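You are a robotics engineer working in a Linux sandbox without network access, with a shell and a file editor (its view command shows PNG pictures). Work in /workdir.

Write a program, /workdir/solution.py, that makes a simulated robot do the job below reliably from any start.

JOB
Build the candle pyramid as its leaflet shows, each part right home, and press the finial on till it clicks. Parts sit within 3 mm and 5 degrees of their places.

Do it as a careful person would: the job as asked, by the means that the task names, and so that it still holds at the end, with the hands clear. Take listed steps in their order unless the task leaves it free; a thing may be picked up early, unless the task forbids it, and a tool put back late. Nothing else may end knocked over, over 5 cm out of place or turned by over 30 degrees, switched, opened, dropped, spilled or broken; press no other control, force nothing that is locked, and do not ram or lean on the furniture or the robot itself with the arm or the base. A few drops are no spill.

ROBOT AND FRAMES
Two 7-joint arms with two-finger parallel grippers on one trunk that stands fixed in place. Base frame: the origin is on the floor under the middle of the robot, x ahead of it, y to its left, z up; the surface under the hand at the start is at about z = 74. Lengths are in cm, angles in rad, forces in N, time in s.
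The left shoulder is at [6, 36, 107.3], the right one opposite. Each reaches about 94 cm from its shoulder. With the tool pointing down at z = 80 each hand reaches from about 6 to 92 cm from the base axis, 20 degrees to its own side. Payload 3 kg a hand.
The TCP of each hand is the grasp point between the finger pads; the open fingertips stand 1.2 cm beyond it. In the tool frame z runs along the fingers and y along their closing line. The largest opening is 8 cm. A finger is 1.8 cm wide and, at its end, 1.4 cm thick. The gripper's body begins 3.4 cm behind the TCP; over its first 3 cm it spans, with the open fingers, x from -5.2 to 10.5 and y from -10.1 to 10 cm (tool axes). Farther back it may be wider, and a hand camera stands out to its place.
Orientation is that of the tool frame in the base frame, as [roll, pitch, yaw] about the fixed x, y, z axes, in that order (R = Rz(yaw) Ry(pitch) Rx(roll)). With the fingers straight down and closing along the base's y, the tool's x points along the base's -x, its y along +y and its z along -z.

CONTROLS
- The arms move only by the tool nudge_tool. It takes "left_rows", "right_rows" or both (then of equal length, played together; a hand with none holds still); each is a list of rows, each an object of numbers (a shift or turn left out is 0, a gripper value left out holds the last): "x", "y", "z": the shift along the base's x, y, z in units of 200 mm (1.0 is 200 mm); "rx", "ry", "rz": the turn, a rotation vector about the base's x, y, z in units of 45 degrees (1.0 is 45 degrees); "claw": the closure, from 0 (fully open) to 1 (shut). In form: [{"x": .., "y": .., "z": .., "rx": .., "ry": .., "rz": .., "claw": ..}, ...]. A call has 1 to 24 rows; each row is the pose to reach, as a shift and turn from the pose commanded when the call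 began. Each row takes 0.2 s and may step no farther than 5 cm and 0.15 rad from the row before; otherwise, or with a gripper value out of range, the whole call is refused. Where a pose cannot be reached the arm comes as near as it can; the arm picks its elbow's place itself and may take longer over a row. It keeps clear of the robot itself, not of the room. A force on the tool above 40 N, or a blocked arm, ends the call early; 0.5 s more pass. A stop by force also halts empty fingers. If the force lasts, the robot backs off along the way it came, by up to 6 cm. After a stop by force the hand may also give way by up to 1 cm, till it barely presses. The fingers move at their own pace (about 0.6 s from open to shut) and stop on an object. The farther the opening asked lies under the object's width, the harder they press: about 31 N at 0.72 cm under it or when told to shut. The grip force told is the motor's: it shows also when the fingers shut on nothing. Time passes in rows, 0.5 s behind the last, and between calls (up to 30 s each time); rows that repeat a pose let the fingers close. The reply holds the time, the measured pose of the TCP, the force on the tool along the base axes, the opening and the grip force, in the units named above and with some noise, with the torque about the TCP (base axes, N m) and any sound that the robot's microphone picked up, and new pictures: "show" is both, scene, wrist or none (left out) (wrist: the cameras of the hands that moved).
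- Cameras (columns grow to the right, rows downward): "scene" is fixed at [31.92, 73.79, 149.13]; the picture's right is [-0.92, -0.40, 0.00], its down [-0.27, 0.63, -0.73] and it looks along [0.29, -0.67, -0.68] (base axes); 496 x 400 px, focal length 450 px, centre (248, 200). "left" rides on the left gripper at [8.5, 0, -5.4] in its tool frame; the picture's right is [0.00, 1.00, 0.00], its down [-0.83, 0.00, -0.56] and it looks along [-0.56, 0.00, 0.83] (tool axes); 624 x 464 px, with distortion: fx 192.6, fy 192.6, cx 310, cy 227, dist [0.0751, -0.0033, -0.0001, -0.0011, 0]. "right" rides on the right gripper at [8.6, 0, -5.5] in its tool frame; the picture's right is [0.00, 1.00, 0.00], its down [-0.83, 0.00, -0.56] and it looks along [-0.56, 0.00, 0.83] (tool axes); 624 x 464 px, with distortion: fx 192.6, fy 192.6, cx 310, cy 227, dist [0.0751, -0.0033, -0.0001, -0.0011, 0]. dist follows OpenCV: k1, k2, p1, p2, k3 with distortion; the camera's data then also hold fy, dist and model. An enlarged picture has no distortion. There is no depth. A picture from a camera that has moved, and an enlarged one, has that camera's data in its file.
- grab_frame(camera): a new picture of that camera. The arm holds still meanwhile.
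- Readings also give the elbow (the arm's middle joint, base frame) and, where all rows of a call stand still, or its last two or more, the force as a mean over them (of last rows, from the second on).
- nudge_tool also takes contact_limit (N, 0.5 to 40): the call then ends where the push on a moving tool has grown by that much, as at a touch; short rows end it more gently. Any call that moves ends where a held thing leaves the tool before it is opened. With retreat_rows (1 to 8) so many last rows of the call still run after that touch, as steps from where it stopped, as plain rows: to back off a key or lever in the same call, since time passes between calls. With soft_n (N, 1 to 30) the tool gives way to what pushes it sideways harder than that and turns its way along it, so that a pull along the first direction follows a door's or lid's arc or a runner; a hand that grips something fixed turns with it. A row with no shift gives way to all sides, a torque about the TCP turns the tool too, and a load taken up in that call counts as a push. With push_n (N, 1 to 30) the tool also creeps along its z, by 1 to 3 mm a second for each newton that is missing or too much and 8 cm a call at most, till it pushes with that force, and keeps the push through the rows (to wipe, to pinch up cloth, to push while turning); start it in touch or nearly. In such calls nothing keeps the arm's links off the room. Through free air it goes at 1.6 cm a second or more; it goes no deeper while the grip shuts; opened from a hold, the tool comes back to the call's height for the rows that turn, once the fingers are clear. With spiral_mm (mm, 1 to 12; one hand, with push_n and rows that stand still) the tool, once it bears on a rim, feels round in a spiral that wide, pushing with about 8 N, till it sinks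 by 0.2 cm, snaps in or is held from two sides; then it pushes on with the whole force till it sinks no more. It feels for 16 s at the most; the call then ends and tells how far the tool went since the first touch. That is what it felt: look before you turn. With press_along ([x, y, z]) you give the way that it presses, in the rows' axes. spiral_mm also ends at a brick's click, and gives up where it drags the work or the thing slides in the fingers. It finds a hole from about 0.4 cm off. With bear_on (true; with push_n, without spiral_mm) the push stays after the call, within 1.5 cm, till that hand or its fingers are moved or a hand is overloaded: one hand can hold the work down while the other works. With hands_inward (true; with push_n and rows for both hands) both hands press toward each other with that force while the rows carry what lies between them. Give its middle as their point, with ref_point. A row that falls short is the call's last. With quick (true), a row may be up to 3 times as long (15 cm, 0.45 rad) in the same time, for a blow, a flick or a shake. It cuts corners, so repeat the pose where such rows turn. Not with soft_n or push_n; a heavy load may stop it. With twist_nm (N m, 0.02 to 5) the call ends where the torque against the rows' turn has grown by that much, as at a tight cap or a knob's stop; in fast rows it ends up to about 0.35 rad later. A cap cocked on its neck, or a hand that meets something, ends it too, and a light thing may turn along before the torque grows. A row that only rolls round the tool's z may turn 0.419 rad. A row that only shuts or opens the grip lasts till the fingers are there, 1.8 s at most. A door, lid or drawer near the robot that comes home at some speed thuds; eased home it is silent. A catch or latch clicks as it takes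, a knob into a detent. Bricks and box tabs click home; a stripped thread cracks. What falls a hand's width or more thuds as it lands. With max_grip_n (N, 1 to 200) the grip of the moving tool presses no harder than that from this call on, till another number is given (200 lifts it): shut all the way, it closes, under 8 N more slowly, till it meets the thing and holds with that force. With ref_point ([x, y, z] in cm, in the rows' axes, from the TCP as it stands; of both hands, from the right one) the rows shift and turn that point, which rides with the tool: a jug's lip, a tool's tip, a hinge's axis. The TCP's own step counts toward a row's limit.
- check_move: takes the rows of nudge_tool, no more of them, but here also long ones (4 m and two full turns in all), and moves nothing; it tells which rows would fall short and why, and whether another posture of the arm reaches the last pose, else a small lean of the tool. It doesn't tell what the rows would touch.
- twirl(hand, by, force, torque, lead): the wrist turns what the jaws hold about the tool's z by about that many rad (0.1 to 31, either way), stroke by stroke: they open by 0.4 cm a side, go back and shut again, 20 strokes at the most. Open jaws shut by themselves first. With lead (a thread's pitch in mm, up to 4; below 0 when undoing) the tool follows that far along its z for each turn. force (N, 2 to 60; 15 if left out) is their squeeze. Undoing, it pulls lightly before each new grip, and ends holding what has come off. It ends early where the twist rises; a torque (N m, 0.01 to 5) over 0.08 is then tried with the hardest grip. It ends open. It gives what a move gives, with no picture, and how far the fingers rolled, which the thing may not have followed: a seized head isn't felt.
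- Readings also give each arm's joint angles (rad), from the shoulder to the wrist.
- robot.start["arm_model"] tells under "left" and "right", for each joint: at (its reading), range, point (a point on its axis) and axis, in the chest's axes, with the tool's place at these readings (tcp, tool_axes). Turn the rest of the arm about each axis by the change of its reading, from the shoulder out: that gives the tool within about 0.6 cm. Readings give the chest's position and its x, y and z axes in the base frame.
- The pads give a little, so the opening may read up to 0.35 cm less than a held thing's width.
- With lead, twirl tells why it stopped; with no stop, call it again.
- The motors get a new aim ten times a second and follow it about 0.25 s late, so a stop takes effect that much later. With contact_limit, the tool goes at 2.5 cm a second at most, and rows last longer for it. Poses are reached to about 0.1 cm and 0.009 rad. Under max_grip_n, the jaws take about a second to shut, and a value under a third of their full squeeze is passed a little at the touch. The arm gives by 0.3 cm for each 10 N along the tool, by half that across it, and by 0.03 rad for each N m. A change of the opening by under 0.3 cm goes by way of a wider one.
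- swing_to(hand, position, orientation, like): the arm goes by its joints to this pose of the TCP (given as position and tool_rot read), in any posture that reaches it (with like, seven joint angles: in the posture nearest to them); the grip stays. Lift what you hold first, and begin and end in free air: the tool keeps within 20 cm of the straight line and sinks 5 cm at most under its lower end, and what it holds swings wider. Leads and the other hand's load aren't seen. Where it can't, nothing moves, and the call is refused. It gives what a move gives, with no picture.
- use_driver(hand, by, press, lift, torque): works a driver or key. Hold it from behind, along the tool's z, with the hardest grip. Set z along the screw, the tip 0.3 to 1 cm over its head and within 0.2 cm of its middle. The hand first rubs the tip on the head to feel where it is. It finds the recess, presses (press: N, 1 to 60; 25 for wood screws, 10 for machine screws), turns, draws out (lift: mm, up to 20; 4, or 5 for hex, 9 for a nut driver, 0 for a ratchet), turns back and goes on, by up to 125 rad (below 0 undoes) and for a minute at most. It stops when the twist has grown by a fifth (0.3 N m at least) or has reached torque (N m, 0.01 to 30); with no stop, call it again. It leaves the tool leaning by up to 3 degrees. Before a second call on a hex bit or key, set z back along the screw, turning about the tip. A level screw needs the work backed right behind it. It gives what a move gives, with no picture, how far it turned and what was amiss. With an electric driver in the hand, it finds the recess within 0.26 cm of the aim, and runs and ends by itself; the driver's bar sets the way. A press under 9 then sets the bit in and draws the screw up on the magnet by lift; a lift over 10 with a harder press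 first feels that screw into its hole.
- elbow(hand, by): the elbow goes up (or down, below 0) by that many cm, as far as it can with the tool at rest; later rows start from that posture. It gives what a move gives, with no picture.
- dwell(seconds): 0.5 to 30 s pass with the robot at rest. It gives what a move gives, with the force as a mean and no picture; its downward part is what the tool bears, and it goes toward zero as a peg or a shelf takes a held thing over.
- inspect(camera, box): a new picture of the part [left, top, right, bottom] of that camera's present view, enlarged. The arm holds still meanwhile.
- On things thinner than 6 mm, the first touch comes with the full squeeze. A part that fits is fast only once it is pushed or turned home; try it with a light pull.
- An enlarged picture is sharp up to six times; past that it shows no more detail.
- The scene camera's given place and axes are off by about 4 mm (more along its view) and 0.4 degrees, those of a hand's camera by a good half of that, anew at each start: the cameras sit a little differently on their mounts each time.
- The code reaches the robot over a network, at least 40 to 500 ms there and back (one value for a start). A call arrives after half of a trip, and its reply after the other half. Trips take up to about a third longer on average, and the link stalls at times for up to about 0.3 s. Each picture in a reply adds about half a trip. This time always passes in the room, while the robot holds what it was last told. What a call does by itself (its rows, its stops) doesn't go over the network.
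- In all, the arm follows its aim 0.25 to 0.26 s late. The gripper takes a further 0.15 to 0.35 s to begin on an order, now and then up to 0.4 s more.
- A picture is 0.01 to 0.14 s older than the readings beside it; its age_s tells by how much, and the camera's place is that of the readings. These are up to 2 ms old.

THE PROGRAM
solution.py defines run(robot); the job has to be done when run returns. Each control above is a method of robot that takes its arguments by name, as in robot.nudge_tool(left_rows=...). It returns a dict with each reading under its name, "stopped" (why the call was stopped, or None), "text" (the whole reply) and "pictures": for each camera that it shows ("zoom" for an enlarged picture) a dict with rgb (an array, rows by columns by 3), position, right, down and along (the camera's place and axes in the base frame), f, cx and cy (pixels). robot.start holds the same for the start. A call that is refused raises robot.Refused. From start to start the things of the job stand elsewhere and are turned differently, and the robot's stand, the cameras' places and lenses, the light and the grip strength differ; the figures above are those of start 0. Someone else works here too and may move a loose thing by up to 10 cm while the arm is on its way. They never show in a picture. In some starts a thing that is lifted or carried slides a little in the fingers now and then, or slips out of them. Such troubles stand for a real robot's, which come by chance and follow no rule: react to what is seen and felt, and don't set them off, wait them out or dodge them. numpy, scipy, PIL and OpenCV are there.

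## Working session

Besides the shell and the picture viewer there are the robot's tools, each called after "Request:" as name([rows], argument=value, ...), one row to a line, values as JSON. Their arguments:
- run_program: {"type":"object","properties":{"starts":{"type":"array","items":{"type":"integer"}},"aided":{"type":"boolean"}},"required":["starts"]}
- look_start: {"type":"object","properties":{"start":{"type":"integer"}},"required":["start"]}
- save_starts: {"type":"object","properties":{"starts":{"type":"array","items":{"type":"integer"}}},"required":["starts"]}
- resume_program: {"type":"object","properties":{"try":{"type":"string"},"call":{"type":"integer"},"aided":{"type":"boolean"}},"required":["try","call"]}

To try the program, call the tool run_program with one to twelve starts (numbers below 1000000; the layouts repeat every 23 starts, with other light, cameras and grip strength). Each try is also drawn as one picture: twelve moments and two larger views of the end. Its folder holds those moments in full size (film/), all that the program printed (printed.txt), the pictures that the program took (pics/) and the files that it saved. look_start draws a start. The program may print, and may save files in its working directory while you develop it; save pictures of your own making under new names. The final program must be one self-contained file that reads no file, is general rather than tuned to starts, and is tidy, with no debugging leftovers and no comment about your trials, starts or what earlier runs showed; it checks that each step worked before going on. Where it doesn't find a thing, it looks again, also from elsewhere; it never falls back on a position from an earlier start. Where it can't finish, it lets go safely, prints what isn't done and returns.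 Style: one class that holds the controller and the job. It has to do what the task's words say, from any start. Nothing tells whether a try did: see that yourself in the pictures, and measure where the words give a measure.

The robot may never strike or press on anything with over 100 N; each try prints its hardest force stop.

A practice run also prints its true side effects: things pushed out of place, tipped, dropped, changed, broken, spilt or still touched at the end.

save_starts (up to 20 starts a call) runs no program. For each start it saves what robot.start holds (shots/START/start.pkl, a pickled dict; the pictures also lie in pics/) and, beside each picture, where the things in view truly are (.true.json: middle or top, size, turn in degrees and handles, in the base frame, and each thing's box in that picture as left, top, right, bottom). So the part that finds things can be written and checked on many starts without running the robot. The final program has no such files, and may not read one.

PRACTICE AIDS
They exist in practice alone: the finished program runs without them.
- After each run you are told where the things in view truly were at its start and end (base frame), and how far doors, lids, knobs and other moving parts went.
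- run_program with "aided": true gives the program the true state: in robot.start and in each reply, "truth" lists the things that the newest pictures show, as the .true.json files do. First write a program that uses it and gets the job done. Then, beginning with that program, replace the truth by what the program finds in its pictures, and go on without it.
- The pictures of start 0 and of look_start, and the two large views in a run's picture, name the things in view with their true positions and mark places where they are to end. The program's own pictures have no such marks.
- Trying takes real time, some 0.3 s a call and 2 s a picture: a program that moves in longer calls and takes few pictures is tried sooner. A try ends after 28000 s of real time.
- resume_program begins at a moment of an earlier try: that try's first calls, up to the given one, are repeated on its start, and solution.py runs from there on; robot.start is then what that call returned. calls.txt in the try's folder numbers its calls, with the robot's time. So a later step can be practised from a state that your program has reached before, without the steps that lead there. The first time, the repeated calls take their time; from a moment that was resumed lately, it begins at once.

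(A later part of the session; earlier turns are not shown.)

```bash
cd /workdir && cat src/82_survey.py && cat src/84_moves.py
```

```text
    # ------------------------------------------------------------ surveying the table
    def floor(self, without=None):
        """The height map of the low things on which others may rest."""
        things = self.all_of(BASE, CANDLE_TRAY, VANE_TRAY, TURNTABLE)
        bodies = [(thing.kind.shape, thing.place) for thing in things if thing is not without]
        return cv2.erode(height_map(bodies, self.ground, self.ground + 3.3), disc(0.3))

    def free_fit(self, kind, start, views, others):
        """A fit of a thing that is neither held nor seated; all but the parts stand flat on the table."""
        def fitted(start):
            return judged_fit(kind.shape, start, views, others, LOOSE if kind.carrier else FLAT,
                              reach=0.4 + 0.03 * kind.shape.radius)

        fit = fitted(start if kind.carrier else pose((*start[:2, 3], self.ground), heading(start) * UP))
        if kind is VANE and fit.score > FOUND / 2:
            twin = fit.place @ stem_roll(np.pi)
            if peg_evidence(twin, views, others) > peg_evidence(fit.place, views, others) + 0.05:
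                return fitted(twin)
        return fit

    def adopt(self, kind, starts, views):
        """Takes the starts that fit the views well as things of that kind, as many as are missing."""
        fits = [self.free_fit(kind, start, views, self.bodies()) for start in starts]
        for fit in sorted(fits, key=lambda f: -f.score):
            if fit.score > FOUND and self.missing(kind) and not coincides(kind.shape, fit.place, self.bodies()):
                self.things.append(Record(kind=kind, place=fit.place, seat=None, aside=False))

    def missing(self, kind):
        return kind.count - len(self.all_of(kind))

    def search(self, kind, views, area):
        """Looks for the missing things of a kind: in their rack and on their seats first, then all over the area."""
        self.adopt(kind, self.slot_places(kind) + self.seat_places(kind), views)
        if self.missing(kind):
            mark_known(views, self.bodies())
            count = self.missing(kind) + (self.surveys > 1)
            if kind.material == FELT:
                starts = tray_guesses(kind, views, self.ground, self.table)
            else:
                starts = guesses(kind, views, self.floor(), area, 9 + 3 * count)[:2 + 2 * count]
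            self.adopt(kind, starts, views)

    def take_stock(self, views):
        """Finds the things that are missing in the views, and maps whatever else lies on the table."""
        for kind in VANE_TRAY, CANDLE_TRAY, LEAFLET, TURNTABLE:
            if self.missing(kind):
                self.search(kind, views, self.table)
        mark_known(views, self.bodies())
        unknown = np.uint8(clutter_map(views, self.ground, self.table) > self.ground + 0.3)
        heaps = cv2.morphologyEx(unknown, cv2.MORPH_OPEN, disc(4.5))
        printed = height_map([(LEAFLET.shape, leaflet.place) for leaflet in self.all_of(LEAFLET)], 0) > 0
        area = cv2.dilate(np.uint8(self.table), disc(2)) > (heaps | printed)
        for kind in CANDLE, PILLAR, BAR, VANE, HUB, TREE, TOADSTOOL, ACORN, FINIAL:
            if self.missing(kind):
                self.search(kind, views, area)
        mark_known(views, self.bodies())
        self.clutter = clutter_map(views, self.ground, self.table)

    def first_look(self, views):
        """Finds the table and the base, and calibrates the cameras on the base: from afar, then from near."""
        for arm in self.arms:
            arm.tone = table_tone([view for view in views if view.arm is arm])
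        self.things, self.table = [], table_cells(views, self.ground)
        self.search(BASE, views, self.table)
        if self.missing(BASE):
            raise RuntimeError('the base is not in sight')
        base = self.things[0]
        base.place = calibrate(self.arms, views, base.place)
        self.take_stock(views)
        views += self.side_views(3, 11)
        base.place = calibrate(self.arms, views, base.place)
        self.ground, self.calibrated = base.place[2, 3], True
        for arm in self.arms:
            self.stay(arm, 1)

    def find_base(self, views):
        """Finds the base again, wherever it now stands with all that sits on it."""
        base = self.all_of(BASE)[0]
        if not self.refit(base, views):
            mark_known(views, [])
            fits = [self.free_fit(BASE, start, views, [])
                    for start in guesses(BASE, views, height_map([], self.ground), self.table, 12)[:4]]
            fit = max(fits, key=lambda f: f.score, default=None)
            if not fit or fit.score < FOUND / 2:
                raise RuntimeError('the base is not in sight')
            self.relocate(base, nearest_alike(BASE, fit.place, base.place))

    def review(self, things, views):
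        """Measures the things anew, forgets those that are gone and notes which parts sit home."""
        for thing in things:
            if not self.refit(thing, views):
                self.forget(thing)
            elif thing.kind.carrier:
                self.note_seat(thing, 1 if thing.seat is None else 2)

    def survey(self):
        """Looks the table over and brings all that is known up to date; where a part lies close to an unknown
        thing, it also takes that thing's heights."""
        views = self.overview()
        if not self.calibrated:
            self.first_look(views)
        self.find_base(views)
        if self.riders(self.all_of(BASE)[0]):
            views += self.side_views(9, 12)
        self.review([thing for thing in self.in_order()[1:] if not self.holder(thing)], views)
        self.take_stock(views)
        for thing in self.in_order():
            if thing.kind.carrier and thing.seat is None and not self.holder(thing):
                self.note_seat(thing)
        near, sounded = cv2.dilate(self.clutter, np.ones((81, 81))), []
        for point in [moved(thing.place, thing.kind.shape.middle) for thing in self.loose(*STEPS)]:
            if height_at(near, point) > self.ground + 4 and all(length(point - other) > 9 for other in sounded):
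                sounded.append(point)
                views.append(self.sound(point))
        if sounded:
            mark_known(views, self.bodies())
            self.clutter = clutter_map(views, self.ground, self.table)

    # ------------------------------------------------------------ keeping track
    def in_order(self):
        return [thing for kind in (BASE, CANDLE_TRAY, VANE_TRAY, LEAFLET, *STEPS) for thing in self.all_of(kind)]

    def forget(self, thing):
        self.things = [t for t in self.things if t is not thing]
        for rider in self.riders(thing):
            rider.seat = None

    def relocate(self, thing, place):
        """Notes a new pose of a thing and of all that sits on it."""
        for rider in self.riders(thing):
            self.relocate(rider, place @ inverse(thing.place) @ rider.place)
        thing.place = place
        arm = self.holder(thing)
        if arm:
            arm.grip = Record(tool=inverse(place) @ arm.tool, width=arm.grip.width, cost=0)

    def find_spin(self, thing, views):
        """Finds how far the turntable or the hub has spun, by its pegs or sockets and the parts on them, from
        the views that show them all; of turns that look alike, it takes the least."""
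        key = moved(thing.place, thing.kind.key.edges[:, 0])
        views = [view for view in views if in_picture(view, pixels_of(view, key)[0]).all()]
        riders = [rider for rider in self.riders(thing) if length(rider.kind.seats[0][:2, 3]) > 0]
        angles = np.linspace(-0.5, 0.5, 181) * (2 * np.pi if riders and thing.kind is TURNTABLE else thing.kind.period)
        turns = np.array([thing.place @ spin(angle) @ inverse(thing.place) for angle in angles])
        mark_known(views, [], [(arm.load.kind.shape, arm.load.place) for arm in self.arms if arm.load])
        scores = likeness(thing.kind.key, turns @ thing.place, views, 0.12) + 0.01
        scores += sum(likeness(rider.kind.shape, turns @ rider.place, views, 0.3) for rider in riders)
        best = np.argmax(scores * (1 + 0.2 * np.exp(-np.square(angles / 0.15))))
        for body in thing, *riders:
            body.place = turns[best] @ body.place

    def second_guesses(self, thing, views, lost):
        """Other likely poses of a thing: between the pads, near its last pose or, if lost, lying close by."""
        kind, arm = thing.kind, self.holder(thing)
        mark_known(views, self.bodies(thing))
        if arm:
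            places = places_in_jaws(arm)
            return places[distinct(kind, places, likeness(kind.shape, places, views, 0.25, 70), 3)]
        starts = polished(kind, np.array([thing.place] * 5), views, 1.2)[:2]
        if lost and kind.carrier:
            near = length(MAP_SPOTS - moved(thing.place, kind.mark)[:2]) < 6
            starts = guesses(kind, views, self.floor(thing), near, 8)[:2] + starts
        return [start for start in starts if not coincides(kind.shape, start, self.bodies(thing))]

    def refit(self, thing, views, about=None):
        """Measures a thing anew near its last pose; tells whether it is there, as it is taken to be while hidden."""
        def fitted(start):
            if arm:
                return judged_fit(kind.shape, start, views, others, HELD, arm.tool)
            if thing.seat is not None:
                return judged_fit(shape, start, views, others, SEATED, thing.place if about is None else about)
            return self.free_fit(kind, start, views, others)

        kind, arm = thing.kind, self.holder(thing)
        if thing.seat is not None and kind.key:
            self.find_spin(thing, views)
        shape, members = self.measured(thing)
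        others = self.bodies(*members)
        fit = fitted(places_in_jaws(arm)[0] if arm else thing.place)
        unseen = fit.shown < (HIDDEN / 3 if thing.seat is None else HIDDEN)
        if thing.seat is None and fit.score < (SURE if kind.carrier else FOUND):
            for start in self.second_guesses(thing, views, fit.score < FOUND):
                second = fitted(start)
                fit = second if second.score > fit.score + 0.05 else fit
        if fit.score > (FOUND if thing.seat is None and not arm else FOUND / 2):
            self.relocate(thing, nearest_alike(kind, fit.place, thing.place))
            return True
        return unseen

    def must_refit(self, thing, views, about=None):
        if not self.refit(thing, views, about):
            raise RuntimeError(f'the {thing.kind.name} is not where it was expected')

    def note_seat(self, thing, leniency=1.0):
        """Notes whether a part sits right home, and on which seat."""
        kind, thing.seat = thing.kind, None
        if kind is FINIAL and not self.clicked:
            return
        for seat, place in zip(self.free_seats(kind), self.seat_places(kind)):
            homes = place @ kind.aspects[kind.aspect_costs <= ALIKE]
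            home = homes[turn_between(homes, thing.place).argmin()]
            turn = angle_between(home[:3, 2], thing.place[:3, 2]) if is_round(kind) else turn_between(home, thing.place)
            off = moved(thing.place - home, kind.shape.middle * is_round(kind))
            if length(off / (0.4, 0.4, 0.25)) < leniency and turn < 0.11 * leniency:
                thing.seat = seat
                if kind is not VANE:
                    self.relocate(thing, seated_pose(kind, home, thing.place))

    # ------------------------------------------------------------ choosing the next move
    def free_seats(self, kind):
        return [seat for seat in range(len(kind.seats)) if all(thing.seat != seat for thing in self.all_of(kind))]

    def seat_places(self, kind):
        """The poses of the free seats, once their carrier stands in its place."""
        carriers = [thing for thing in self.all_of(kind.carrier) if thing.kind is BASE or thing.seat is not None]
        return [carrier.place @ kind.seats[seat] for carrier in carriers for seat in self.free_seats(kind)]

    def slot_places(self, kind):
        return [tray.place @ slot for tray in self.all_of(kind.tray) for slot in kind.slots]

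    def stands_fast(self, thing):
        """Whether the part sits in a seat or a rack, where the jaws must not turn it."""
        return thing.seat is not None or any(length((slot - thing.place)[:3, 3]) < 0.6
                                             for slot in self.slot_places(thing.kind))

    def takings(self, thing, heights):
        """The part's grips in batches, each with the cost, aspect and skew of taking it by arm and grip."""
        kind, holder, fast = thing.kind, self.holder(thing), self.stands_fast(thing)
        if holder:
            costs = np.where([[arm is holder] for arm in self.arms], 0, np.inf)
            yield Record(grips=[holder.grip], costs=costs, aspects=np.zeros((2, 1), int), skews=np.zeros((2, 1)))
            return
        own = height_map([(kind.shape, thing.place)], 0)
        if np.sum((own > 0) & (heights > own + 1)) > 40:
            return
        room = make_room(heights)
        ways = [Record(cost=0, room=room, most=ALIKE if fast else np.inf, skew=0.0)]
        if (kind is VANE or self.stuck) and not fast:
            around = make_room(np.maximum(heights, own))
            ways += [Record(cost=AWKWARD * np.sqrt(abs(skew)), room=around, most=np.inf, skew=skew)
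                     for skew in free_skews(kind, thing.place, heights)]
        for first in range(0, len(grips_of(kind)), 8):
            grips = grips_of(kind)[first:first + 8]
            costs = np.full((2, len(grips)), np.inf)
            aspects, skews = np.zeros(costs.shape, int), np.zeros(costs.shape)
            for way in ways:
                if costs.min() > way.cost + 2:
                    cost, aspect = handling(self.arms, way.room, kind, [thing.place], grips, way.most, way.skew)
                    cost, aspect = cost[:, 0] + way.cost, aspect[:, 0]
                    better = cost < costs
                    costs[better], aspects[better], skews[better] = cost[better], aspect[better], way.skew
            yield Record(grips=grips, costs=costs + [grip.cost for grip in grips], aspects=aspects, skews=skews)

    def take_cost(self, thing, without=(), added=0):
        """The cost of taking the part, were some things gone and the heights of others added."""
        cost = np.inf
        for batch in self.takings(thing, np.maximum(self.heights(thing, *without), added)):
            cost = min(cost, batch.costs.min())
            if cost < max(HANDY, batch.grips[-1].cost):
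                break
        return cost

    def best_move(self, thing, heights, places, onward=0.0, seats=None):
        """The cheapest arm and grip to take the part to one of the places, each with the cost that is still to
        come there; a held part keeps its grip."""
        kind, room, best = thing.kind, make_room(heights), Record(cost=np.inf)
        for batch in self.takings(thing, heights) if len(places) else ():
            if batch.costs.min() < best.cost:
                puts, put = handling(self.arms, room, kind, places, batch.grips, 0 if seats else np.inf)
                costs = batch.costs[:, None] + puts + np.reshape(onward, (-1, 1))
                a, p, g = np.unravel_index(costs.argmin(), costs.shape)
                if costs[a, p, g] < best.cost:
                    best = Record(cost=costs[a, p, g], thing=thing, arm=self.arms[a], grip=batch.grips[g],
                                  aspect=kind.aspects[batch.aspects[a, g]], skew=batch.skews[a, g],
                                  rest=places[p], goal=places[p] @ kind.aspects[put[a, p, g]], seat=seats and seats[p])
            if batch.grips[-1].cost + 1.5 > best.cost:
                break
        return best

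    def move_home(self, thing):
        kind, arm = thing.kind, self.holder(thing)
        places = [] if arm and is_wedged(arm) else self.seat_places(kind)
        move = self.best_move(thing, self.heights(thing), places, seats=self.free_seats(kind))
        return Record(**vars(move), aside=False)

    def move_aside(self, thing, due=False):
        """A move to an open spot; for a part that is due, to where another grip can take it home."""
        kind, heights = thing.kind, self.heights(thing)
        room, places = make_room(heights), resting_places(thing, heights, self.table, self.centre())
        if not places:
            return Record(cost=np.inf)
        grips = [grip for grip in grips_of(kind) if grip.cost < 3.5]
        places, ends = np.array(places), np.array([righted(kind, place) for place in places])
        rocking = turn_between(ends, places)
        puts = handling(self.arms, room, kind, places, grips)[0]
        regrips = handling(self.arms, room, kind, ends, grips)[0] if rocking.max() > 0.1 else puts
        regrips = regrips + [grip.cost for grip in grips]
        onward = np.array([[3 * abs(grip.tool[2, 0]) for grip in grips]])
        if due:
            onward = handling(self.arms, room, kind, self.seat_places(kind), grips, 0)[0].min(1)
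        on_tip = (places[:, 2, 0] < -0.7) & (kind is VANE)
        for _ in range(3):
            values = REGRIP + AWKWARD * rocking + (regrips + onward[:, None]).min((0, 2))
            values[on_tip] = values[~on_tip].min() + 2 * AWKWARD
            onward = np.minimum(onward, (puts + values[:, None]).min(1))
        return Record(**vars(self.best_move(thing, heights, places, values)), aside=not due)

    def move_on(self, things):
        """The cheapest move that brings one of the parts home or, if that is hard, to where it is gripped anew."""
        best = Record(cost=np.inf)
        for plan, thing in itertools.product((self.move_home, lambda t: self.move_aside(t, due=True)), things):
            if best.cost > EASY and self.take_cost(thing) < best.cost:
                best = min(best, plan(thing), key=cost_of)
        return best

    def shoving(self, thing, grip, places, onward):
        """The cheapest arm and aspect to lead a thing through the places with that grip."""
        tools = places[::5, None] @ thing.kind.aspects @ grip.tool
        costs = onward + reach_costs(self.arms, self.room(thing), tools, thing.kind.opening).max(1)
        a, k = np.unravel_index(costs.argmin(), costs.shape)
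        return Record(cost=costs[a, k], thing=thing, arm=self.arms[a], grip=grip, aspect=thing.kind.aspects[k],
                      skew=0.0, places=places)

    def turning(self, figures):
        """The turn of the turntable by its shaft that best helps one of the figures home."""
        thing, best = self.all_of(TURNTABLE)[0], Record(cost=np.inf)
        for angle in np.radians([45, -45, 90, -90, 135, -135]):
            places = np.array([thing.place @ spin(share * angle) for share in np.linspace(0, 1, 26)])
            self.relocate(thing, places[-1])
            onward = self.move_on(figures).cost + TURNING + 0.2 * abs(angle)
            self.relocate(thing, places[0])
            best = min(best, self.shoving(thing, grips_of(TURNTABLE)[0], places, onward), key=cost_of)
        return best

    def drawing(self, things):
        """The move that draws the vanes' tray nearer by its rack, if one of the parts is on it; it is made once."""
        for tray in self.all_of(VANE_TRAY):
            if not self.drawn and any(lies_on(thing, tray) for thing in things):
                way = -DRAW * np.sign(tray.place[0, 0]) * tray.place[:3, 0]
                places = np.array([shifted(tray.place, share * way) for share in np.linspace(0, 1, 16)])
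                return self.shoving(tray, RACK_GRIP, places, AWKWARD)
        return Record(cost=np.inf)

    def clearing(self, thing):
        """A move that takes away one of the parts that shut this one in."""
        if self.take_cost(thing) < np.inf:
            return Record(cost=np.inf)
        middle, number = moved(thing.place, thing.kind.shape.middle), thing.kind.number
        near = [t for t in self.all_of(*STEPS) if t is not thing
                and (t.seat is None or t.kind.number == number and t.kind is not VANE)]
        near = sorted(near, key=lambda t: length((moved(t.place, t.kind.shape.hull) - middle)[:, :2]).min())[:8]
        for count in 1, 2, 3:
            for blockers in itertools.combinations(near[:9 - count], count):
                if self.take_cost(thing, blockers) < np.inf:
                    return min(map(self.move_aside, blockers), key=cost_of)
        return Record(cost=np.inf)

    def distance(self, thing):
        return length((moved(thing.place, thing.kind.mark) - self.centre())[:2])

    def rescuing(self, part):
        """A move that takes another part out of the way, if this one and its like would shut it in from their
        seats, however their carrier spins."""
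        kind, carrier, loose = part.kind, self.carrier(part.kind), self.loose(*STEPS)
        seated = height_map([(kind.shape, carrier.place @ spin(k * np.pi / 9) @ seat) for seat in kind.seats
                             for k in range(18 // len(kind.seats) if carrier.kind.key else 1)], self.ground)
        for thing in loose:
            if thing is not part and not thing.aside and self.distance(thing) < 42:
                later = self.take_cost(thing, loose, seated)
                if later > (EASY if thing.kind.number == kind.number else HANDY) and (
                        later > self.take_cost(thing, loose) + 2):
                    move = min(self.move_aside(thing), self.clearing(thing), key=cost_of)
                    if move.cost < np.inf:
                        return move
        return None

    def next_move(self, kinds):
        """The next move towards seating a part of those kinds; the parts nearest to the pyramid go first."""
        held = [arm.load for arm in self.arms if arm.load]
        things = held or sorted(self.loose(*kinds), key=self.distance)
        if not things:
            raise RuntimeError(f'no {kinds[0].name} is in sight')
        if held and (held[0].aside or held[0].kind.number != kinds[0].number):
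            return self.move_aside(held[0])
        best = self.move_on(things)
        if held:
            return best
        if best.cost > HANDY and kinds[0].number == TREE.number and self.turns < MOST_TURNS:
            turning = self.turning(things)
            if turning.cost < best.cost:
                return turning
        if best.cost == np.inf:
            return min(self.drawing(things), *map(self.clearing, things), key=cost_of)
        rescue = self.rescuing(best.thing) if best.seat is not None else None
        return rescue or best
```

```bash
cd /workdir && cat dev/lg.sh dev/ev.sh; dev/lg.sh 032_201 1285 1366 200 | head -120
```

```text
#!/bin/bash
# lg.sh RUN_START from_t to_t : log without survey listings
d=$(ls -d /workdir/runs/${1%_*}_start${1#*_}); awk -v a=$2 -v b=$3 '$1>=a && $1<=b' $d/log.txt | grep -v '^ *[0-9.]* c[0-9]*      [a-z]' | cut -c1-${4:-210}
#!/bin/bash
# ev.sh RUN_START [from to]: main events only
d=/workdir/runs/${1%_*}_start${1#*_}; awk -v a=${2:-0} -v b=${3:-99999} '$1>=a && $1<=b' $d/log.txt | grep -E 'TURN|REVIEW|CLINGS|SECURE|FETCH|SEAT|LAY_DOWN|TROUBLE|SURVEY|NOTE|FAILED|heard|stock|SETBACK' | sed -E 's/ grip \(.*goal/ goal/; s/ cpu [0-9]+//; s/ c[0-9]+ / /; s/cmd.*heard/heard/; s/\[.*\] d .*\] / /; s/RuntimeError//' | cut -c1-130
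1286.2 c665    straighten right 0.2 [ 0.3  1.  -0.3  1.3  0.4  0.8 -0.1] [ 0.2  1.  -0.2  1.3  0.3  0.7 -0. ]
1290.0 c666    travel left (46.01 41.90 106.02 | -179.8 0.1 180.0) [-0.1 -0.4 -0.1  2.5 -0.   1.  -0.1] planned [-0.1 -0.4 -0.   2.5 -0.   1.  -0.1]
1297.5 c668    travel right (70.19 10.24 99.43 | -179.5 5.7 -104.4) [ 0.5  0.9  0.1  1.  -0.   1.2 -0.7] planned [ 0.6  0.9  0.   1.   0.   1.2 -0.7]
1297.5 c668    travel right (70.19 10.24 99.43 | -179.5 5.7 -104.4) [ 0.5  0.9  0.1  1.  -0.   1.2 -0.7] planned [ 0.6  0.9  0.   1.   0.   1.2 -0.7]
1301.1 c669    travel left (74.98 29.56 113.74 | -179.7 36.3 118.6) [ 0.1  0.3 -0.1  1.7  0.7  1.  -1.4] planned [-0.   0.3  0.   1.7  0.7  1.  -1.4]
1301.1 c669    post left True [ 0. 28. 19.] [ 0.1  0.3 -0.1  1.7  0.7  1.  -1.4]
1301.1 c671   fit#222 finial held OK ['0.59/0.66'] sh 1.9 d [ 0.    0.02 -0.03] [-0.   0.2 -0. ] (70.18 10.21 96.97 | -0.2 0.3 75.4)
1301.1 c673   spin hub 0.0
1301.1 c673   fit#223 hub seated OK ['0.43/0.55'] sh 1.1 d [ 0.03 -0.05 -0.03] [0.  0.3 0. ] (70.18 10.06 90.59 | -0.0 0.4 75.4)
1304.6 c674    bring () rest [0.04 0.06 0.  ] 0.2 deg
1306.7 c675    bring () rest [ 0.    0.01 -0.05] 0.2 deg
1306.7 c677   spin hub 0.0
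1306.7 c677   fit#224 hub seated OK ['0.42/0.56'] sh 0.8 d [-0.01  0.01  0.01] [-0.   0.1 -0.1] (70.17 10.08 90.60 | 0.0 0.5 75.3)
1306.7 c677   fit#225 finial held OK ['0.53/0.59', '0.53/0.59', '0.22/0.27', '0.25/0.30'] sh 1.8 d [-0.03  0.01 -0.04] [-0.6  0.5 -0. ] (70.16 10.11 94.00 | 0.1 1.0 75.5)
1306.7 c677    reg [-0.03 -0.04 -0.03]
1309.4 c678    bring () rest [ 0.   -0.09 -0.05] 0.6 deg
1312.9 c679    bring (0.14, inf) rest [0.   0.   0.27] 0.6 deg
1312.9 c681   fit#226 finial held OK ['0.52/0.67', '0.52/0.67', '0.31/0.40', '0.24/0.32'] sh 1.7 d [0.06 0.04 0.02] [ 1.  -0.5 -0. ] (70.21 10.13 92.38 | -0.2 -0.1 75.4)
1316.1 c682    cmd r 7 {'contact_limit': 8} (70.22 10.07 94.89 | -179.4 5.8 -104.4) F [0.0, 0.4, 0.9] w 2.09 22.1 TOUCH 6 (
1318.8 c683    cmd r 10 {'contact_limit': 14} (70.24 10.06 94.88 | -179.5 5.7 -104.5) F [-0.9, -1.1, 1.1] w 2.09 22.5 heard: snap TOUCH 9 (
1320.2 c684    cmd r 2 {} (70.19 10.00 94.87 | -179.4 5.7 -104.5) F [-0.8, 0.0, 1.9] w 3.56 0.0 heard: pop
1320.2 c685   free finial [0.44 0.31 0.27]
1323.8 c688   spin hub 0.0
1323.8 c688   fit#227 hub seated OK ['0.34/0.55'] sh 0.8 d [ 0.07  0.02 -0.02] [0.  0.1 0.2] (70.21 10.10 90.57 | 0.2 0.3 75.5)
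1323.8 c688   fit#228 finial loose OK ['0.56/0.64'] sh 1.7 d [ 0.01 -0.03 -0.07] [ 0.2 -0.8 -0.1] (70.23 10.08 92.31 | -0.5 -0.0 75.4)
1323.8 c688   NOTE finial None off [0. 0. 0.] 0.0 deg
1323.8 c688    post left True [-0. 28. 20.] [ 0.1  0.3 -0.1  1.7  0.7  1.  -1.4]
1323.8 c689    post right True [-2. -9. 11.] [ 0.5  0.9  0.1  1.  -0.1  1.2 -0.7]
1329.9 c691    travel left (43.61 30.15 111.46 | 179.9 50.5 106.6) [ 0.  -0.6 -0.2  2.7  0.9  1.1 -1.8] planned [ 0.1 -0.6 -0.2  2.7  0.9  1.1 -1.8]
1329.9 c691    post left True [-29.  29.  15.] [ 0.  -0.6 -0.2  2.7  0.9  1.1 -1.8]
1335.9 c694    straighten right 8.1 [-0.1  0.1  0.7  2.2  1.3  0.4 -1.8] [ 0.5  0.1  0.2  2.2  1.3  0.5 -1.8]
1335.9 c694    travel right (56.24 2.68 104.97 | -180.0 50.5 -106.0) [ 0.5  0.1  0.2  2.2  1.3  0.5 -1.8] planned [ 0.5  0.1  0.1  2.2  1.3  0.5 -1.8]
1335.9 c694    post right True [-17. -17.   8.] [ 0.5  0.1  0.2  2.2  1.3  0.5 -1.8]
1335.9 c695 REVIEW
1335.9 c695   spin hub 0.0
1335.9 c695   fit#229 hub seated OK ['0.39/0.52'] sh 1.9 d [-0.01  0.02 -0.02] [ 0.2 -0.  -0. ] (70.20 10.12 90.55 | 0.3 0.1 75.5)
1335.9 c695   fit#230 finial loose OK ['0.52/0.61', '0.51/0.60'] sh 4.3 d [ 0.01  0.01 -0.01] [ 0.2 -0.2 -0.2] (70.24 10.09 92.30 | -0.7 -0.3 75.2)
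1335.9 c695 FETCH finial left cost 0.4 seat 0  grip (-0.00 0.00 2.85 | 180.0 0.0 180.0) skew 0.00 asp | 0.0 0.0 -165.0) goal (70.23 10.04 92.32 | -0.2 0.2 -74.5) cpu 247
1342.6 c696    travel right (45.99 -42.09 106.07 | 179.7 0.1 180.0) [-0.2 -0.4  0.1  2.5  0.   1.  -0.2] planned [-0.1 -0.4 -0.1  2.5 -0.   1.  -0.1]
1345.7 c697    travel left (70.12 10.20 102.24 | 179.6 -0.3 90.2) [ 0.3  0.5  0.1  1.5 -0.1  1.1 -1.1] planned [ 0.4  0.5  0.   1.5 -0.   1.1 -1.2]
1345.7 c697    travel left (70.12 10.20 102.24 | 179.6 -0.3 90.2) [ 0.3  0.5  0.1  1.5 -0.1  1.1 -1.1] planned [ 0.4  0.5  0.   1.5 -0.   1.1 -1.2]
1345.7 c698   fit#231 finial loose OK ['0.64/0.69'] sh 0.8 d [-0.02  0.04  0.04] [-1.1  0.8  1.2] (70.22 10.13 92.35 | -0.2 1.0 76.4)
1349.8 c701   fit#232 finial loose OK ['0.64/0.69'] sh 0.8 d [-0.02  0.02  0.01] [ 0.6 -0.3  0.2] (70.20 10.15 92.35 | -0.4 0.4 76.6)
1356.2 c704    cmd l 2 {} (70.21 10.15 95.23 | 179.6 0.5 91.6) F [-0.4, 0.8, 0.1] w 2.04 22.0 heard: snap
1358.2 c706   fit#233 finial held OK ['0.52/0.62', '0.32/0.36', '0.32/0.37', '0.30/0.33'] sh 0.9 d [-0.04  0.07  0.04] [0.5 0.3 0. ] (70.18 10.19 95.78 | 0.1 -0.0 -88.4)
1358.2 c706 SEAT finial left cost 0.0 seat 0  grip (0.07 0.02 2.84 | 179.7 0.5 180.0) skew 0.00 asp | 0.0 0.0 0.0) goal (70.23 10.04 92.32 | -0.2 -0.2 -149.5) cpu 249
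1362.1 c707    travel left (70.17 10.07 99.76 | -179.9 0.8 30.4) [ 0.1  0.5  0.3  1.5 -0.2  1.1 -2.1] planned [ 0.3  0.5  0.   1.5 -0.   1.1 -2.2]
1365.5 c708    travel right (64.21 -17.37 119.22 | 179.9 36.1 -141.3) [ 0.1 -0.1  0.1  2.1  0.4  0.6 -0.7] planned [ 0.3 -0.1 -0.   2.1  0.4  0.6 -0.7]
1365.5 c708    post right True [-14. -34.  25.] [ 0.1 -0.1  0.1  2.1  0.4  0.6 -0.7]
1365.5 c710   fit#234 finial held OK ['0.39/0.53', '0.22/0.29', '0.38/0.52', '0.20/0.28'] sh 1.7 d [ 0.01  0.03 -0.05] [ 0.4 -0.6  0. ] (70.20 10.13 96.87 | -0.5 0.4 -149.5)
1365.5 c712   spin hub 25.3
1365.5 c712   fit#235 hub seated FAILED ['0.02/0.13'] sh 1.1 d [-0.  0.  0.] [ 0.1 -0.  25.3] (70.22 10.04 90.52 | 0.3 -0.1 100.8)
1365.5 c712 TROUBLE RuntimeError('the hub is not where it was expected')
1365.5 c712 SETBACK RuntimeError('the hub is not where it was expected') 
1365.5 c712 LAY_DOWN finial left cost 6.0 seat None aside grip (0.06 0.04 2.88 | 179.6 1.2 180.0) skew 0.00 asp | 0.0 0.0 0.0) goal (60.00 -15.00 74.90 | 0.0 0.0 -105.0) cpu 253
```

```bash
cd /workdir; for d in runs/02[5-9]_start* runs/03*_start*; do if grep -q -E 'heard: (snap|pop)' $d/log.txt; then echo "== $d"; grep -E "heard: (snap|pop|click)|contact_limit': (8|14|22)" $d/log.txt | awk '{print}' | tail -5 | grep -E "heard|contact_limit': (14|22)" | cut -c1-170; fi; done 2>/dev/null | head -230
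```

```text
== runs/025_start102
1311.8 c739    cmd l 13 {'contact_limit': 5} (66.42 10.18 95.17 | -175.8 42.1 33.8) F [-0.1, -0.1, 4.4] w 2.08 11.7 heard: snap
== runs/025_start104
1273.6 c713    cmd r 13 {'contact_limit': 5} (71.65 12.91 95.13 | -179.0 13.0 -137.5) F [-0.7, -0.3, 3.9] w 2.07 22.3 heard: snap
== runs/025_start110
1116.0 c630    cmd r 13 {'contact_limit': 5} (65.28 9.24 95.13 | 179.0 -0.7 150.3) F [0.5, -0.2, 0.7] w 2.12 14.1 heard: snap TOUCH 13 
== runs/025_start112
1221.3 c647    cmd r 13 {'contact_limit': 5} (67.14 3.49 95.25 | -178.4 1.2 -55.7) F [-0.1, -0.9, 1.0] w 2.06 20.9 heard: snap TOUCH 13 
== runs/025_start113
1684.6 c781    cmd r 13 {'contact_limit': 5} (65.07 10.52 95.27 | 179.1 1.2 -72.4) F [0.7, 0.9, 3.5] w 2.06 17.9 heard: snap
== runs/025_start114
1341.3 c800    cmd l 7 {'contact_limit': 8} (66.32 4.58 94.99 | 179.0 57.8 -131.9) F [-0.4, 0.8, 0.6] w 2.06 13.8 heard: snap TOUCH 5 (
== runs/025_start94
1119.1 c705    cmd l 13 {'contact_limit': 5} (64.57 9.17 95.27 | 179.4 0.4 -126.5) F [-0.4, 0.1, 0.8] w 2.07 30.9 heard: snap TOUCH 13 
== runs/025_start99
1443.5 c777    cmd r 13 {'contact_limit': 5} (76.50 0.94 95.12 | 179.9 40.1 -74.5) F [0.3, 0.1, 1.6] w 2.06 15.1 heard: snap TOUCH 13 
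== runs/026_start116
 998.5 c607    cmd r 13 {'contact_limit': 5} (67.24 9.52 95.00 | 177.9 -1.6 -179.1) F [0.3, 1.2, 3.5] w 2.06 25.1 heard: snap
== runs/026_start121
1478.1 c754    cmd r 12 {'contact_limit': 5} (62.63 15.45 95.32 | 179.9 -1.3 28.2) F [-0.3, -0.2, 5.2] w 2.03 19.1 heard: snap
== runs/026_start124
1149.7 c599    cmd r 13 {'contact_limit': 5} (66.08 5.04 95.29 | -179.2 0.1 134.3) F [0.7, 0.2, 1.2] w 2.11 16.6 heard: snap TOUCH 13 
== runs/026_start126
1712.1 c840    cmd r 13 {'contact_limit': 5} (65.25 -3.22 95.05 | -178.3 -28.8 -43.7) F [0.3, -1.0, -0.2] w 2.08 13.4 heard: snap TOUCH 13 
== runs/026_start128
1468.9 c813    cmd r 14 {'contact_limit': 5} (65.78 -3.98 95.29 | -178.4 1.5 -76.2) F [-0.5, 0.6, 1.0] w 2.04 19.2 heard: snap TOUCH 14 
== runs/026_start129
1016.4 c616    cmd l 13 {'contact_limit': 5} (66.00 5.01 95.05 | 179.6 -0.4 -14.0) F [0.4, 0.5, 5.0] w 2.1 18.0 heard: snap
== runs/026_start130
1254.7 c622    cmd r 13 {'contact_limit': 5} (66.74 -0.55 94.90 | -179.0 32.7 -31.1) F [0.1, -0.6, 0.8] w 2.05 16.3 heard: snap TOUCH 13 
== runs/026_start131
1212.2 c636    cmd l 13 {'contact_limit': 5} (64.41 6.55 94.96 | 179.0 -12.0 -143.1) F [-0.4, -0.3, 2.3] w 2.1 19.7 heard: snap
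== runs/026_start134
1423.1 c666    cmd r 13 {'contact_limit': 5} (75.71 11.27 95.14 | -180.0 18.3 -149.7) F [-0.3, -0.8, 3.3] w 2.07 19.3 heard: snap
== runs/027_start140
1242.8 c664    cmd l 13 {'contact_limit': 5} (64.77 9.39 95.11 | 179.3 -1.9 -134.5) F [0.7, -0.8, -0.3] w 2.08 13.0 heard: snap TOUCH 13 
== runs/027_start141
1391.6 c673    cmd r 14 {'contact_limit': 5} (66.43 6.16 95.22 | 179.7 -0.8 154.9) F [0.9, 0.1, 0.7] w 2.1 14.2 heard: snap TOUCH 14 
== runs/027_start142
1342.2 c689    cmd r 13 {'contact_limit': 5} (70.28 8.75 95.17 | -177.4 0.6 -27.8) F [0.4, 0.1, 5.3] w 2.09 24.9 heard: snap
== runs/027_start143
1274.9 c704    cmd r 13 {'contact_limit': 5} (75.11 -0.43 95.01 | 178.3 -0.6 141.1) F [-0.7, -0.9, 4.3] w 2.11 23.8 heard: snap
== runs/027_start145
1216.7 c728    cmd r 13 {'contact_limit': 5} (76.29 1.12 95.02 | -178.1 48.1 -67.4) F [-0.5, -0.6, 4.0] w 2.05 16.6 heard: snap
== runs/027_start148
1486.4 c745    cmd l 10 {'contact_limit': 14} (66.47 10.60 94.88 | 178.1 65.4 45.5) F [0.2, 1.0, 2.0] w 2.11 15.3 TOUCH 6 (
1489.3 c746    cmd l 14 {'contact_limit': 22} (66.51 10.54 94.89 | 178.4 65.5 45.7) F [0.0, 0.1, 3.7] w 2.11 15.3 TOUCH 11 
1548.3 c782    cmd l 14 {'contact_limit': 5} (66.01 9.98 95.11 | 179.8 -0.1 64.5) F [-0.3, 0.0, 0.1] w 2.11 15.0 heard: snap TOUCH 14 
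== runs/027_start150
1501.1 c777    cmd r 13 {'contact_limit': 5} (72.75 12.88 95.07 | 179.7 11.2 -147.8) F [0.2, 0.5, 0.7] w 2.08 21.1 heard: snap TOUCH 13 
== runs/027_start155
1229.8 c731    cmd r 13 {'contact_limit': 5} (70.23 10.29 94.95 | -178.4 5.3 -134.3) F [-1.1, 0.0, -0.3] w 2.08 11.7 heard: snap TOUCH 13 
== runs/027_start156
1137.2 c654    cmd r 13 {'contact_limit': 5} (65.16 9.28 95.13 | -178.9 -1.3 -13.5) F [-0.4, -0.7, 1.6] w 2.07 20.5 heard: snap TOUCH 13 
== runs/027_start158
1091.4 c656    cmd r 13 {'contact_limit': 5} (67.05 3.47 95.15 | 178.6 1.6 -172.5) F [0.3, -0.6, 0.8] w 2.1 16.1 heard: snap TOUCH 13 
== runs/027_start159
1460.8 c698    cmd r 13 {'contact_limit': 5} (65.08 10.38 95.18 | -179.4 -1.8 27.9) F [0.5, 0.8, -0.3] w 2.08 22.2 heard: snap TOUCH 13 
== runs/029_start161
1190.0 c686    cmd r 14 {'contact_limit': 5} (65.94 9.22 94.91 | -179.8 55.0 -88.1) F [-0.7, -0.1, 1.2] w 2.03 19.4 heard: snap TOUCH 14 
== runs/029_start162
 948.8 c631    cmd r 14 {'contact_limit': 5} (67.15 9.54 95.27 | -179.8 2.4 -99.2) F [-0.4, 0.0, 3.6] w 2.04 17.5 heard: snap
== runs/029_start163
1063.5 c648    cmd l 13 {'contact_limit': 5} (64.65 9.32 95.22 | -179.2 -1.5 -146.0) F [0.4, 0.2, 1.3] w 2.05 26.5 heard: snap TOUCH 13 
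== runs/029_start164
1280.1 c680    cmd r 13 {'contact_limit': 5} (66.19 6.38 95.32 | -178.6 1.3 13.2) F [-0.7, 0.4, 0.4] w 2.04 17.5 heard: snap TOUCH 13 
== runs/029_start165
1625.3 c772    cmd r 13 {'contact_limit': 5} (70.43 8.72 95.10 | 178.6 -0.5 139.8) F [-0.9, -0.4, 0.0] w 2.08 21.1 heard: snap TOUCH 13 
== runs/029_start167
1596.3 c774    cmd r 13 {'contact_limit': 5} (62.69 15.34 95.11 | -179.5 -2.1 32.6) F [0.4, -0.6, 0.3] w 2.04 21.4 heard: snap TOUCH 13 
== runs/029_start168
1707.0 c873    cmd r 10 {'contact_limit': 14} (76.24 0.84 94.84 | -177.1 46.9 -69.2) F [-1.4, -0.6, 2.2] w 2.09 11.2 TOUCH 9 (
1710.4 c874    cmd r 14 {'contact_limit': 22} (76.16 0.85 94.81 | -176.8 47.3 -69.1) F [0.5, 0.2, 3.9] w 2.09 11.6 TOUCH 13 
1775.0 c910    cmd l 13 {'contact_limit': 5} (76.09 1.55 95.10 | -179.9 -0.1 -129.9) F [-0.1, -0.5, 1.6] w 2.13 11.9 heard: snap TOUCH 13 
== runs/029_start169
1289.5 c729    cmd r 13 {'contact_limit': 5} (58.30 5.87 95.22 | -178.4 -0.9 6.3) F [0.5, 0.0, 0.6] w 2.03 16.2 heard: snap TOUCH 13 
== runs/029_start170
1274.7 c723    cmd r 13 {'contact_limit': 5} (66.11 4.96 95.19 | 179.7 2.1 -89.7) F [1.0, 0.7, -0.1] w 2.08 15.4 heard: snap TOUCH 13 
== runs/029_start171
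1203.8 c724    cmd l 10 {'contact_limit': 14} (66.18 10.44 94.99 | 179.5 55.5 73.1) F [-0.4, 0.4, 2.2] w 2.1 24.1 TOUCH 7 (
1206.4 c725    cmd l 14 {'contact_limit': 22} (66.16 10.48 95.00 | 179.6 55.5 73.2) F [0.7, 0.7, 4.2] w 2.1 23.6 TOUCH 10 
1272.0 c764    cmd r 13 {'contact_limit': 5} (65.82 9.79 95.32 | -179.5 0.7 -61.6) F [-0.8, 0.2, -0.1] w 2.03 23.3 heard: snap TOUCH 13 
== runs/029_start172
1377.2 c791    cmd r 13 {'contact_limit': 5} (65.77 -3.63 95.01 | -178.1 25.9 -5.7) F [-0.9, -0.7, 0.8] w 2.04 25.6 heard: snap TOUCH 13 
== runs/030_start173
1514.1 c809    cmd r 12 {'contact_limit': 5} (72.61 12.90 95.14 | 179.9 11.8 -148.1) F [0.5, 1.7, -0.4] w 2.06 25.4 heard: snap TOUCH 12 
== runs/030_start174
1586.4 c840    cmd r 13 {'contact_limit': 5} (65.36 -3.79 95.28 | -179.9 -0.2 17.8) F [-0.3, 0.6, 0.4] w 2.05 19.4 heard: snap TOUCH 13 
== runs/030_start175
1296.8 c779    cmd l 13 {'contact_limit': 5} (65.97 5.03 95.11 | -179.7 -2.0 -17.4) F [0.8, -0.3, 0.0] w 2.06 18.7 heard: snap TOUCH 13 
== runs/030_start176
1022.3 c646    cmd r 13 {'contact_limit': 5} (66.05 -0.03 95.09 | -179.7 -0.9 136.2) F [0.0, 0.7, 0.6] w 2.08 20.0 heard: snap TOUCH 13 
== runs/030_start177
1267.0 c657    cmd l 10 {'contact_limit': 14} (64.17 6.42 94.81 | 178.4 -4.0 -171.0) F [-0.4, -0.4, 1.2] w 2.07 32.5 TOUCH 9 (
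1270.2 c658    cmd l 14 {'contact_limit': 22} (64.28 6.36 94.81 | 178.4 -3.7 -171.0) F [-0.1, 0.7, 3.3] w 2.07 32.1 TOUCH 12 
1271.5 c659    cmd l 2 {} (64.27 6.35 94.78 | 178.4 -3.7 -171.0) F [-0.2, 0.5, 3.3] w 3.46 0.0 heard: snap
== runs/030_start178
1454.5 c768    cmd r 13 {'contact_limit': 5} (70.19 10.00 95.10 | -179.2 5.9 -144.4) F [0.2, 0.5, 0.4] w 2.11 13.7 heard: snap TOUCH 13 
== runs/030_start179
1692.3 c912    cmd r 13 {'contact_limit': 5} (65.21 9.43 95.04 | 179.6 -1.2 -118.9) F [0.3, -0.5, -0.1] w 2.06 18.6 heard: snap TOUCH 13 
== runs/030_start181
1372.8 c661    cmd r 13 {'contact_limit': 5} (67.11 3.71 95.26 | 179.8 -1.4 18.1) F [-0.1, 0.9, 0.6] w 2.09 12.6 heard: snap TOUCH 13 
== runs/030_start182
1346.8 c687    cmd r 13 {'contact_limit': 5} (65.25 10.63 95.26 | -179.5 -0.2 -4.3) F [0.1, -0.4, -0.1] w 2.05 13.1 heard: snap TOUCH 13 
== runs/030_start183
1365.6 c798    cmd r 13 {'contact_limit': 5} (66.77 4.71 95.01 | -178.6 48.1 -75.6) F [-0.8, 0.5, 3.4] w 2.08 19.3 heard: snap
1368.1 c801    cmd r 2 {} (66.78 4.70 94.98 | -178.1 48.5 -75.1) F [0.7, -0.9, 3.0] w 3.51 0.3 heard: snap
== runs/030_start189
1258.7 c710    cmd r 13 {'contact_limit': 5} (75.01 -0.24 95.14 | -178.8 -0.9 -74.8) F [-0.3, 0.4, 0.7] w 2.1 19.2 heard: snap TOUCH 13 
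== runs/031_start173
1551.2 c822    cmd r 12 {'contact_limit': 5} (72.00 13.31 95.06 | -179.0 11.8 -134.3) F [-0.3, 0.2, 3.5] w 2.05 24.8 heard: snap
== runs/031_start180
1296.2 c685    cmd r 13 {'contact_limit': 5} (75.56 11.23 95.04 | -179.4 19.5 -146.2) F [-0.1, 0.5, 5.7] w 2.1 12.8 heard: snap
== runs/031_start185
 889.3 c611    cmd r 13 {'contact_limit': 5} (67.28 9.58 95.16 | -179.9 -0.6 -1.2) F [-0.5, -0.4, 0.3] w 2.07 16.5 heard: snap TOUCH 13 
== runs/031_start186
 983.9 c653    cmd l 13 {'contact_limit': 5} (64.73 9.17 95.26 | 180.0 -0.7 178.0) F [1.6, 0.3, -0.6] w 2.07 15.5 heard: snap TOUCH 13 
== runs/031_start187
1298.8 c754    cmd r 13 {'contact_limit': 5} (65.81 6.21 95.17 | -179.6 -1.8 25.3) F [-0.8, -0.4, -0.4] w 2.03 24.1 heard: snap TOUCH 13 
== runs/031_start188
1531.4 c761    cmd r 14 {'contact_limit': 5} (70.48 8.81 95.10 | -179.8 0.5 -103.6) F [-0.9, -0.6, 0.4] w 2.05 21.5 heard: snap TOUCH 14 
== runs/031_start190
1332.5 c741    cmd r 13 {'contact_limit': 5} (62.79 15.67 95.41 | 179.6 0.7 151.4) F [0.0, 0.6, 1.9] w 2.04 21.7 heard: snap
== runs/031_start191
1220.9 c765    cmd r 10 {'contact_limit': 14} (76.38 1.06 94.90 | -179.9 -55.4 96.9) F [-0.1, -0.1, 1.8] w 2.07 15.6 TOUCH 8 (
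1223.9 c766    cmd r 14 {'contact_limit': 22} (76.41 1.09 94.90 | 179.6 -55.1 97.3) F [-0.6, -0.4, 3.7] w 2.07 15.4 TOUCH 12 
1284.8 c808    cmd l 13 {'contact_limit': 5} (76.20 1.67 95.22 | 179.4 -0.1 46.6) F [0.0, 0.0, 5.2] w 2.11 17.2 heard: snap
== runs/031_start192
1246.5 c717    cmd r 14 {'contact_limit': 5} (58.01 5.81 95.00 | -180.0 -2.2 148.7) F [1.6, 0.4, 0.5] w 2.04 22.2 heard: snap TOUCH 14 
== runs/031_start193
1096.0 c689    cmd r 13 {'contact_limit': 5} (65.93 5.10 95.29 | 179.6 -0.4 -60.3) F [1.1, 0.3, 0.2] w 2.05 17.8 heard: snap TOUCH 13 
== runs/031_start194
1167.8 c708    cmd l 10 {'contact_limit': 14} (66.56 10.33 94.95 | -178.8 44.4 29.5) F [-1.0, -0.3, 1.9] w 2.06 21.7 TOUCH 8 (
1170.5 c709    cmd l 14 {'contact_limit': 22} (66.60 10.38 94.94 | -179.3 44.3 29.1) F [-0.3, 0.4, 2.6] w 2.06 21.9 TOUCH 11 
1216.5 c743    cmd l 13 {'contact_limit': 5} (66.08 10.09 95.04 | 179.1 0.3 13.6) F [-0.7, -0.6, 0.4] w 2.06 22.0 heard: snap TOUCH 13 
== runs/032_start195
1603.0 c736    cmd r 13 {'contact_limit': 5} (65.48 -3.84 94.99 | -179.8 33.1 -90.8) F [0.0, -0.5, 4.6] w 2.11 25.7 heard: snap
== runs/032_start196
1687.0 c833    cmd r 13 {'contact_limit': 5} (72.05 13.15 95.26 | -179.2 11.9 -134.0) F [-0.8, -1.2, 3.5] w 2.07 21.5 heard: snap
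== runs/032_start197
1314.8 c791    cmd r 13 {'contact_limit': 5} (65.36 -3.60 95.13 | 179.3 -0.5 161.8) F [-0.3, 0.8, -1.0] w 2.05 20.5 heard: snap TOUCH 13 
== runs/032_start198
1135.2 c701    cmd l 13 {'contact_limit': 5} (65.83 4.89 94.75 | 179.9 5.7 124.9) F [0.2, -0.5, 0.9] w 2.1 13.8 heard: snap TOUCH 13 
== runs/032_start199
1240.8 c658    cmd r 13 {'contact_limit': 5} (65.99 0.04 95.14 | 179.5 -0.6 -57.2) F [0.8, -0.5, 0.8] w 2.1 11.6 heard: snap TOUCH 13 
== runs/032_start200
1225.7 c714    cmd l 13 {'contact_limit': 5} (64.54 6.38 95.08 | 179.6 -11.7 -154.2) F [0.6, -0.3, 1.7] w 2.09 15.3 heard: snap TOUCH 13 
== runs/032_start201
1318.8 c683    cmd r 10 {'contact_limit': 14} (70.24 10.06 94.88 | -179.5 5.7 -104.5) F [-0.9, -1.1, 1.1] w 2.09 22.5 heard: snap TOUCH 9 (
1320.2 c684    cmd r 2 {} (70.19 10.00 94.87 | -179.4 5.7 -104.5) F [-0.8, 0.0, 1.9] w 3.56 0.0 heard: pop
1356.2 c704    cmd l 2 {} (70.21 10.15 95.23 | 179.6 0.5 91.6) F [-0.4, 0.8, 0.1] w 2.04 22.0 heard: snap
1377.0 c714    cmd l 22 {} (55.06 7.02 97.61 | 178.0 -0.6 42.8) F [-0.2, 1.9, 3.9] w 2.05 21.5 heard: pop stopped in row 9 (left hand): the force on the tool passed its l
== runs/032_start202
1212.7 c718    cmd r 13 {'contact_limit': 5} (65.29 9.42 95.16 | 180.0 -0.6 150.1) F [-0.5, 0.3, 0.5] w 2.09 25.3 heard: snap TOUCH 13 
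== runs/032_start203
1491.8 c692    cmd r 13 {'contact_limit': 5} (75.69 11.41 95.10 | 178.8 -16.7 29.8) F [0.5, -0.4, 0.0] w 2.07 12.5 heard: snap TOUCH 13 
== runs/032_start204
1345.9 c701    cmd r 13 {'contact_limit': 5} (67.18 3.60 95.22 | -179.6 -0.1 137.6) F [0.6, -0.8, -0.4] w 2.05 10.3 heard: snap TOUCH 13 
== runs/032_start205
1230.9 c681    cmd r 13 {'contact_limit': 5} (64.92 10.84 95.08 | -179.3 1.1 150.1) F [0.0, 0.0, 3.3] w 2.12 17.2 heard: snap
== runs/032_start206
1368.4 c810    cmd r 13 {'contact_limit': 5} (66.17 5.17 95.07 | -179.4 45.5 -178.7) F [0.3, 0.4, 0.9] w 2.03 20.4 heard: snap TOUCH 13 
```

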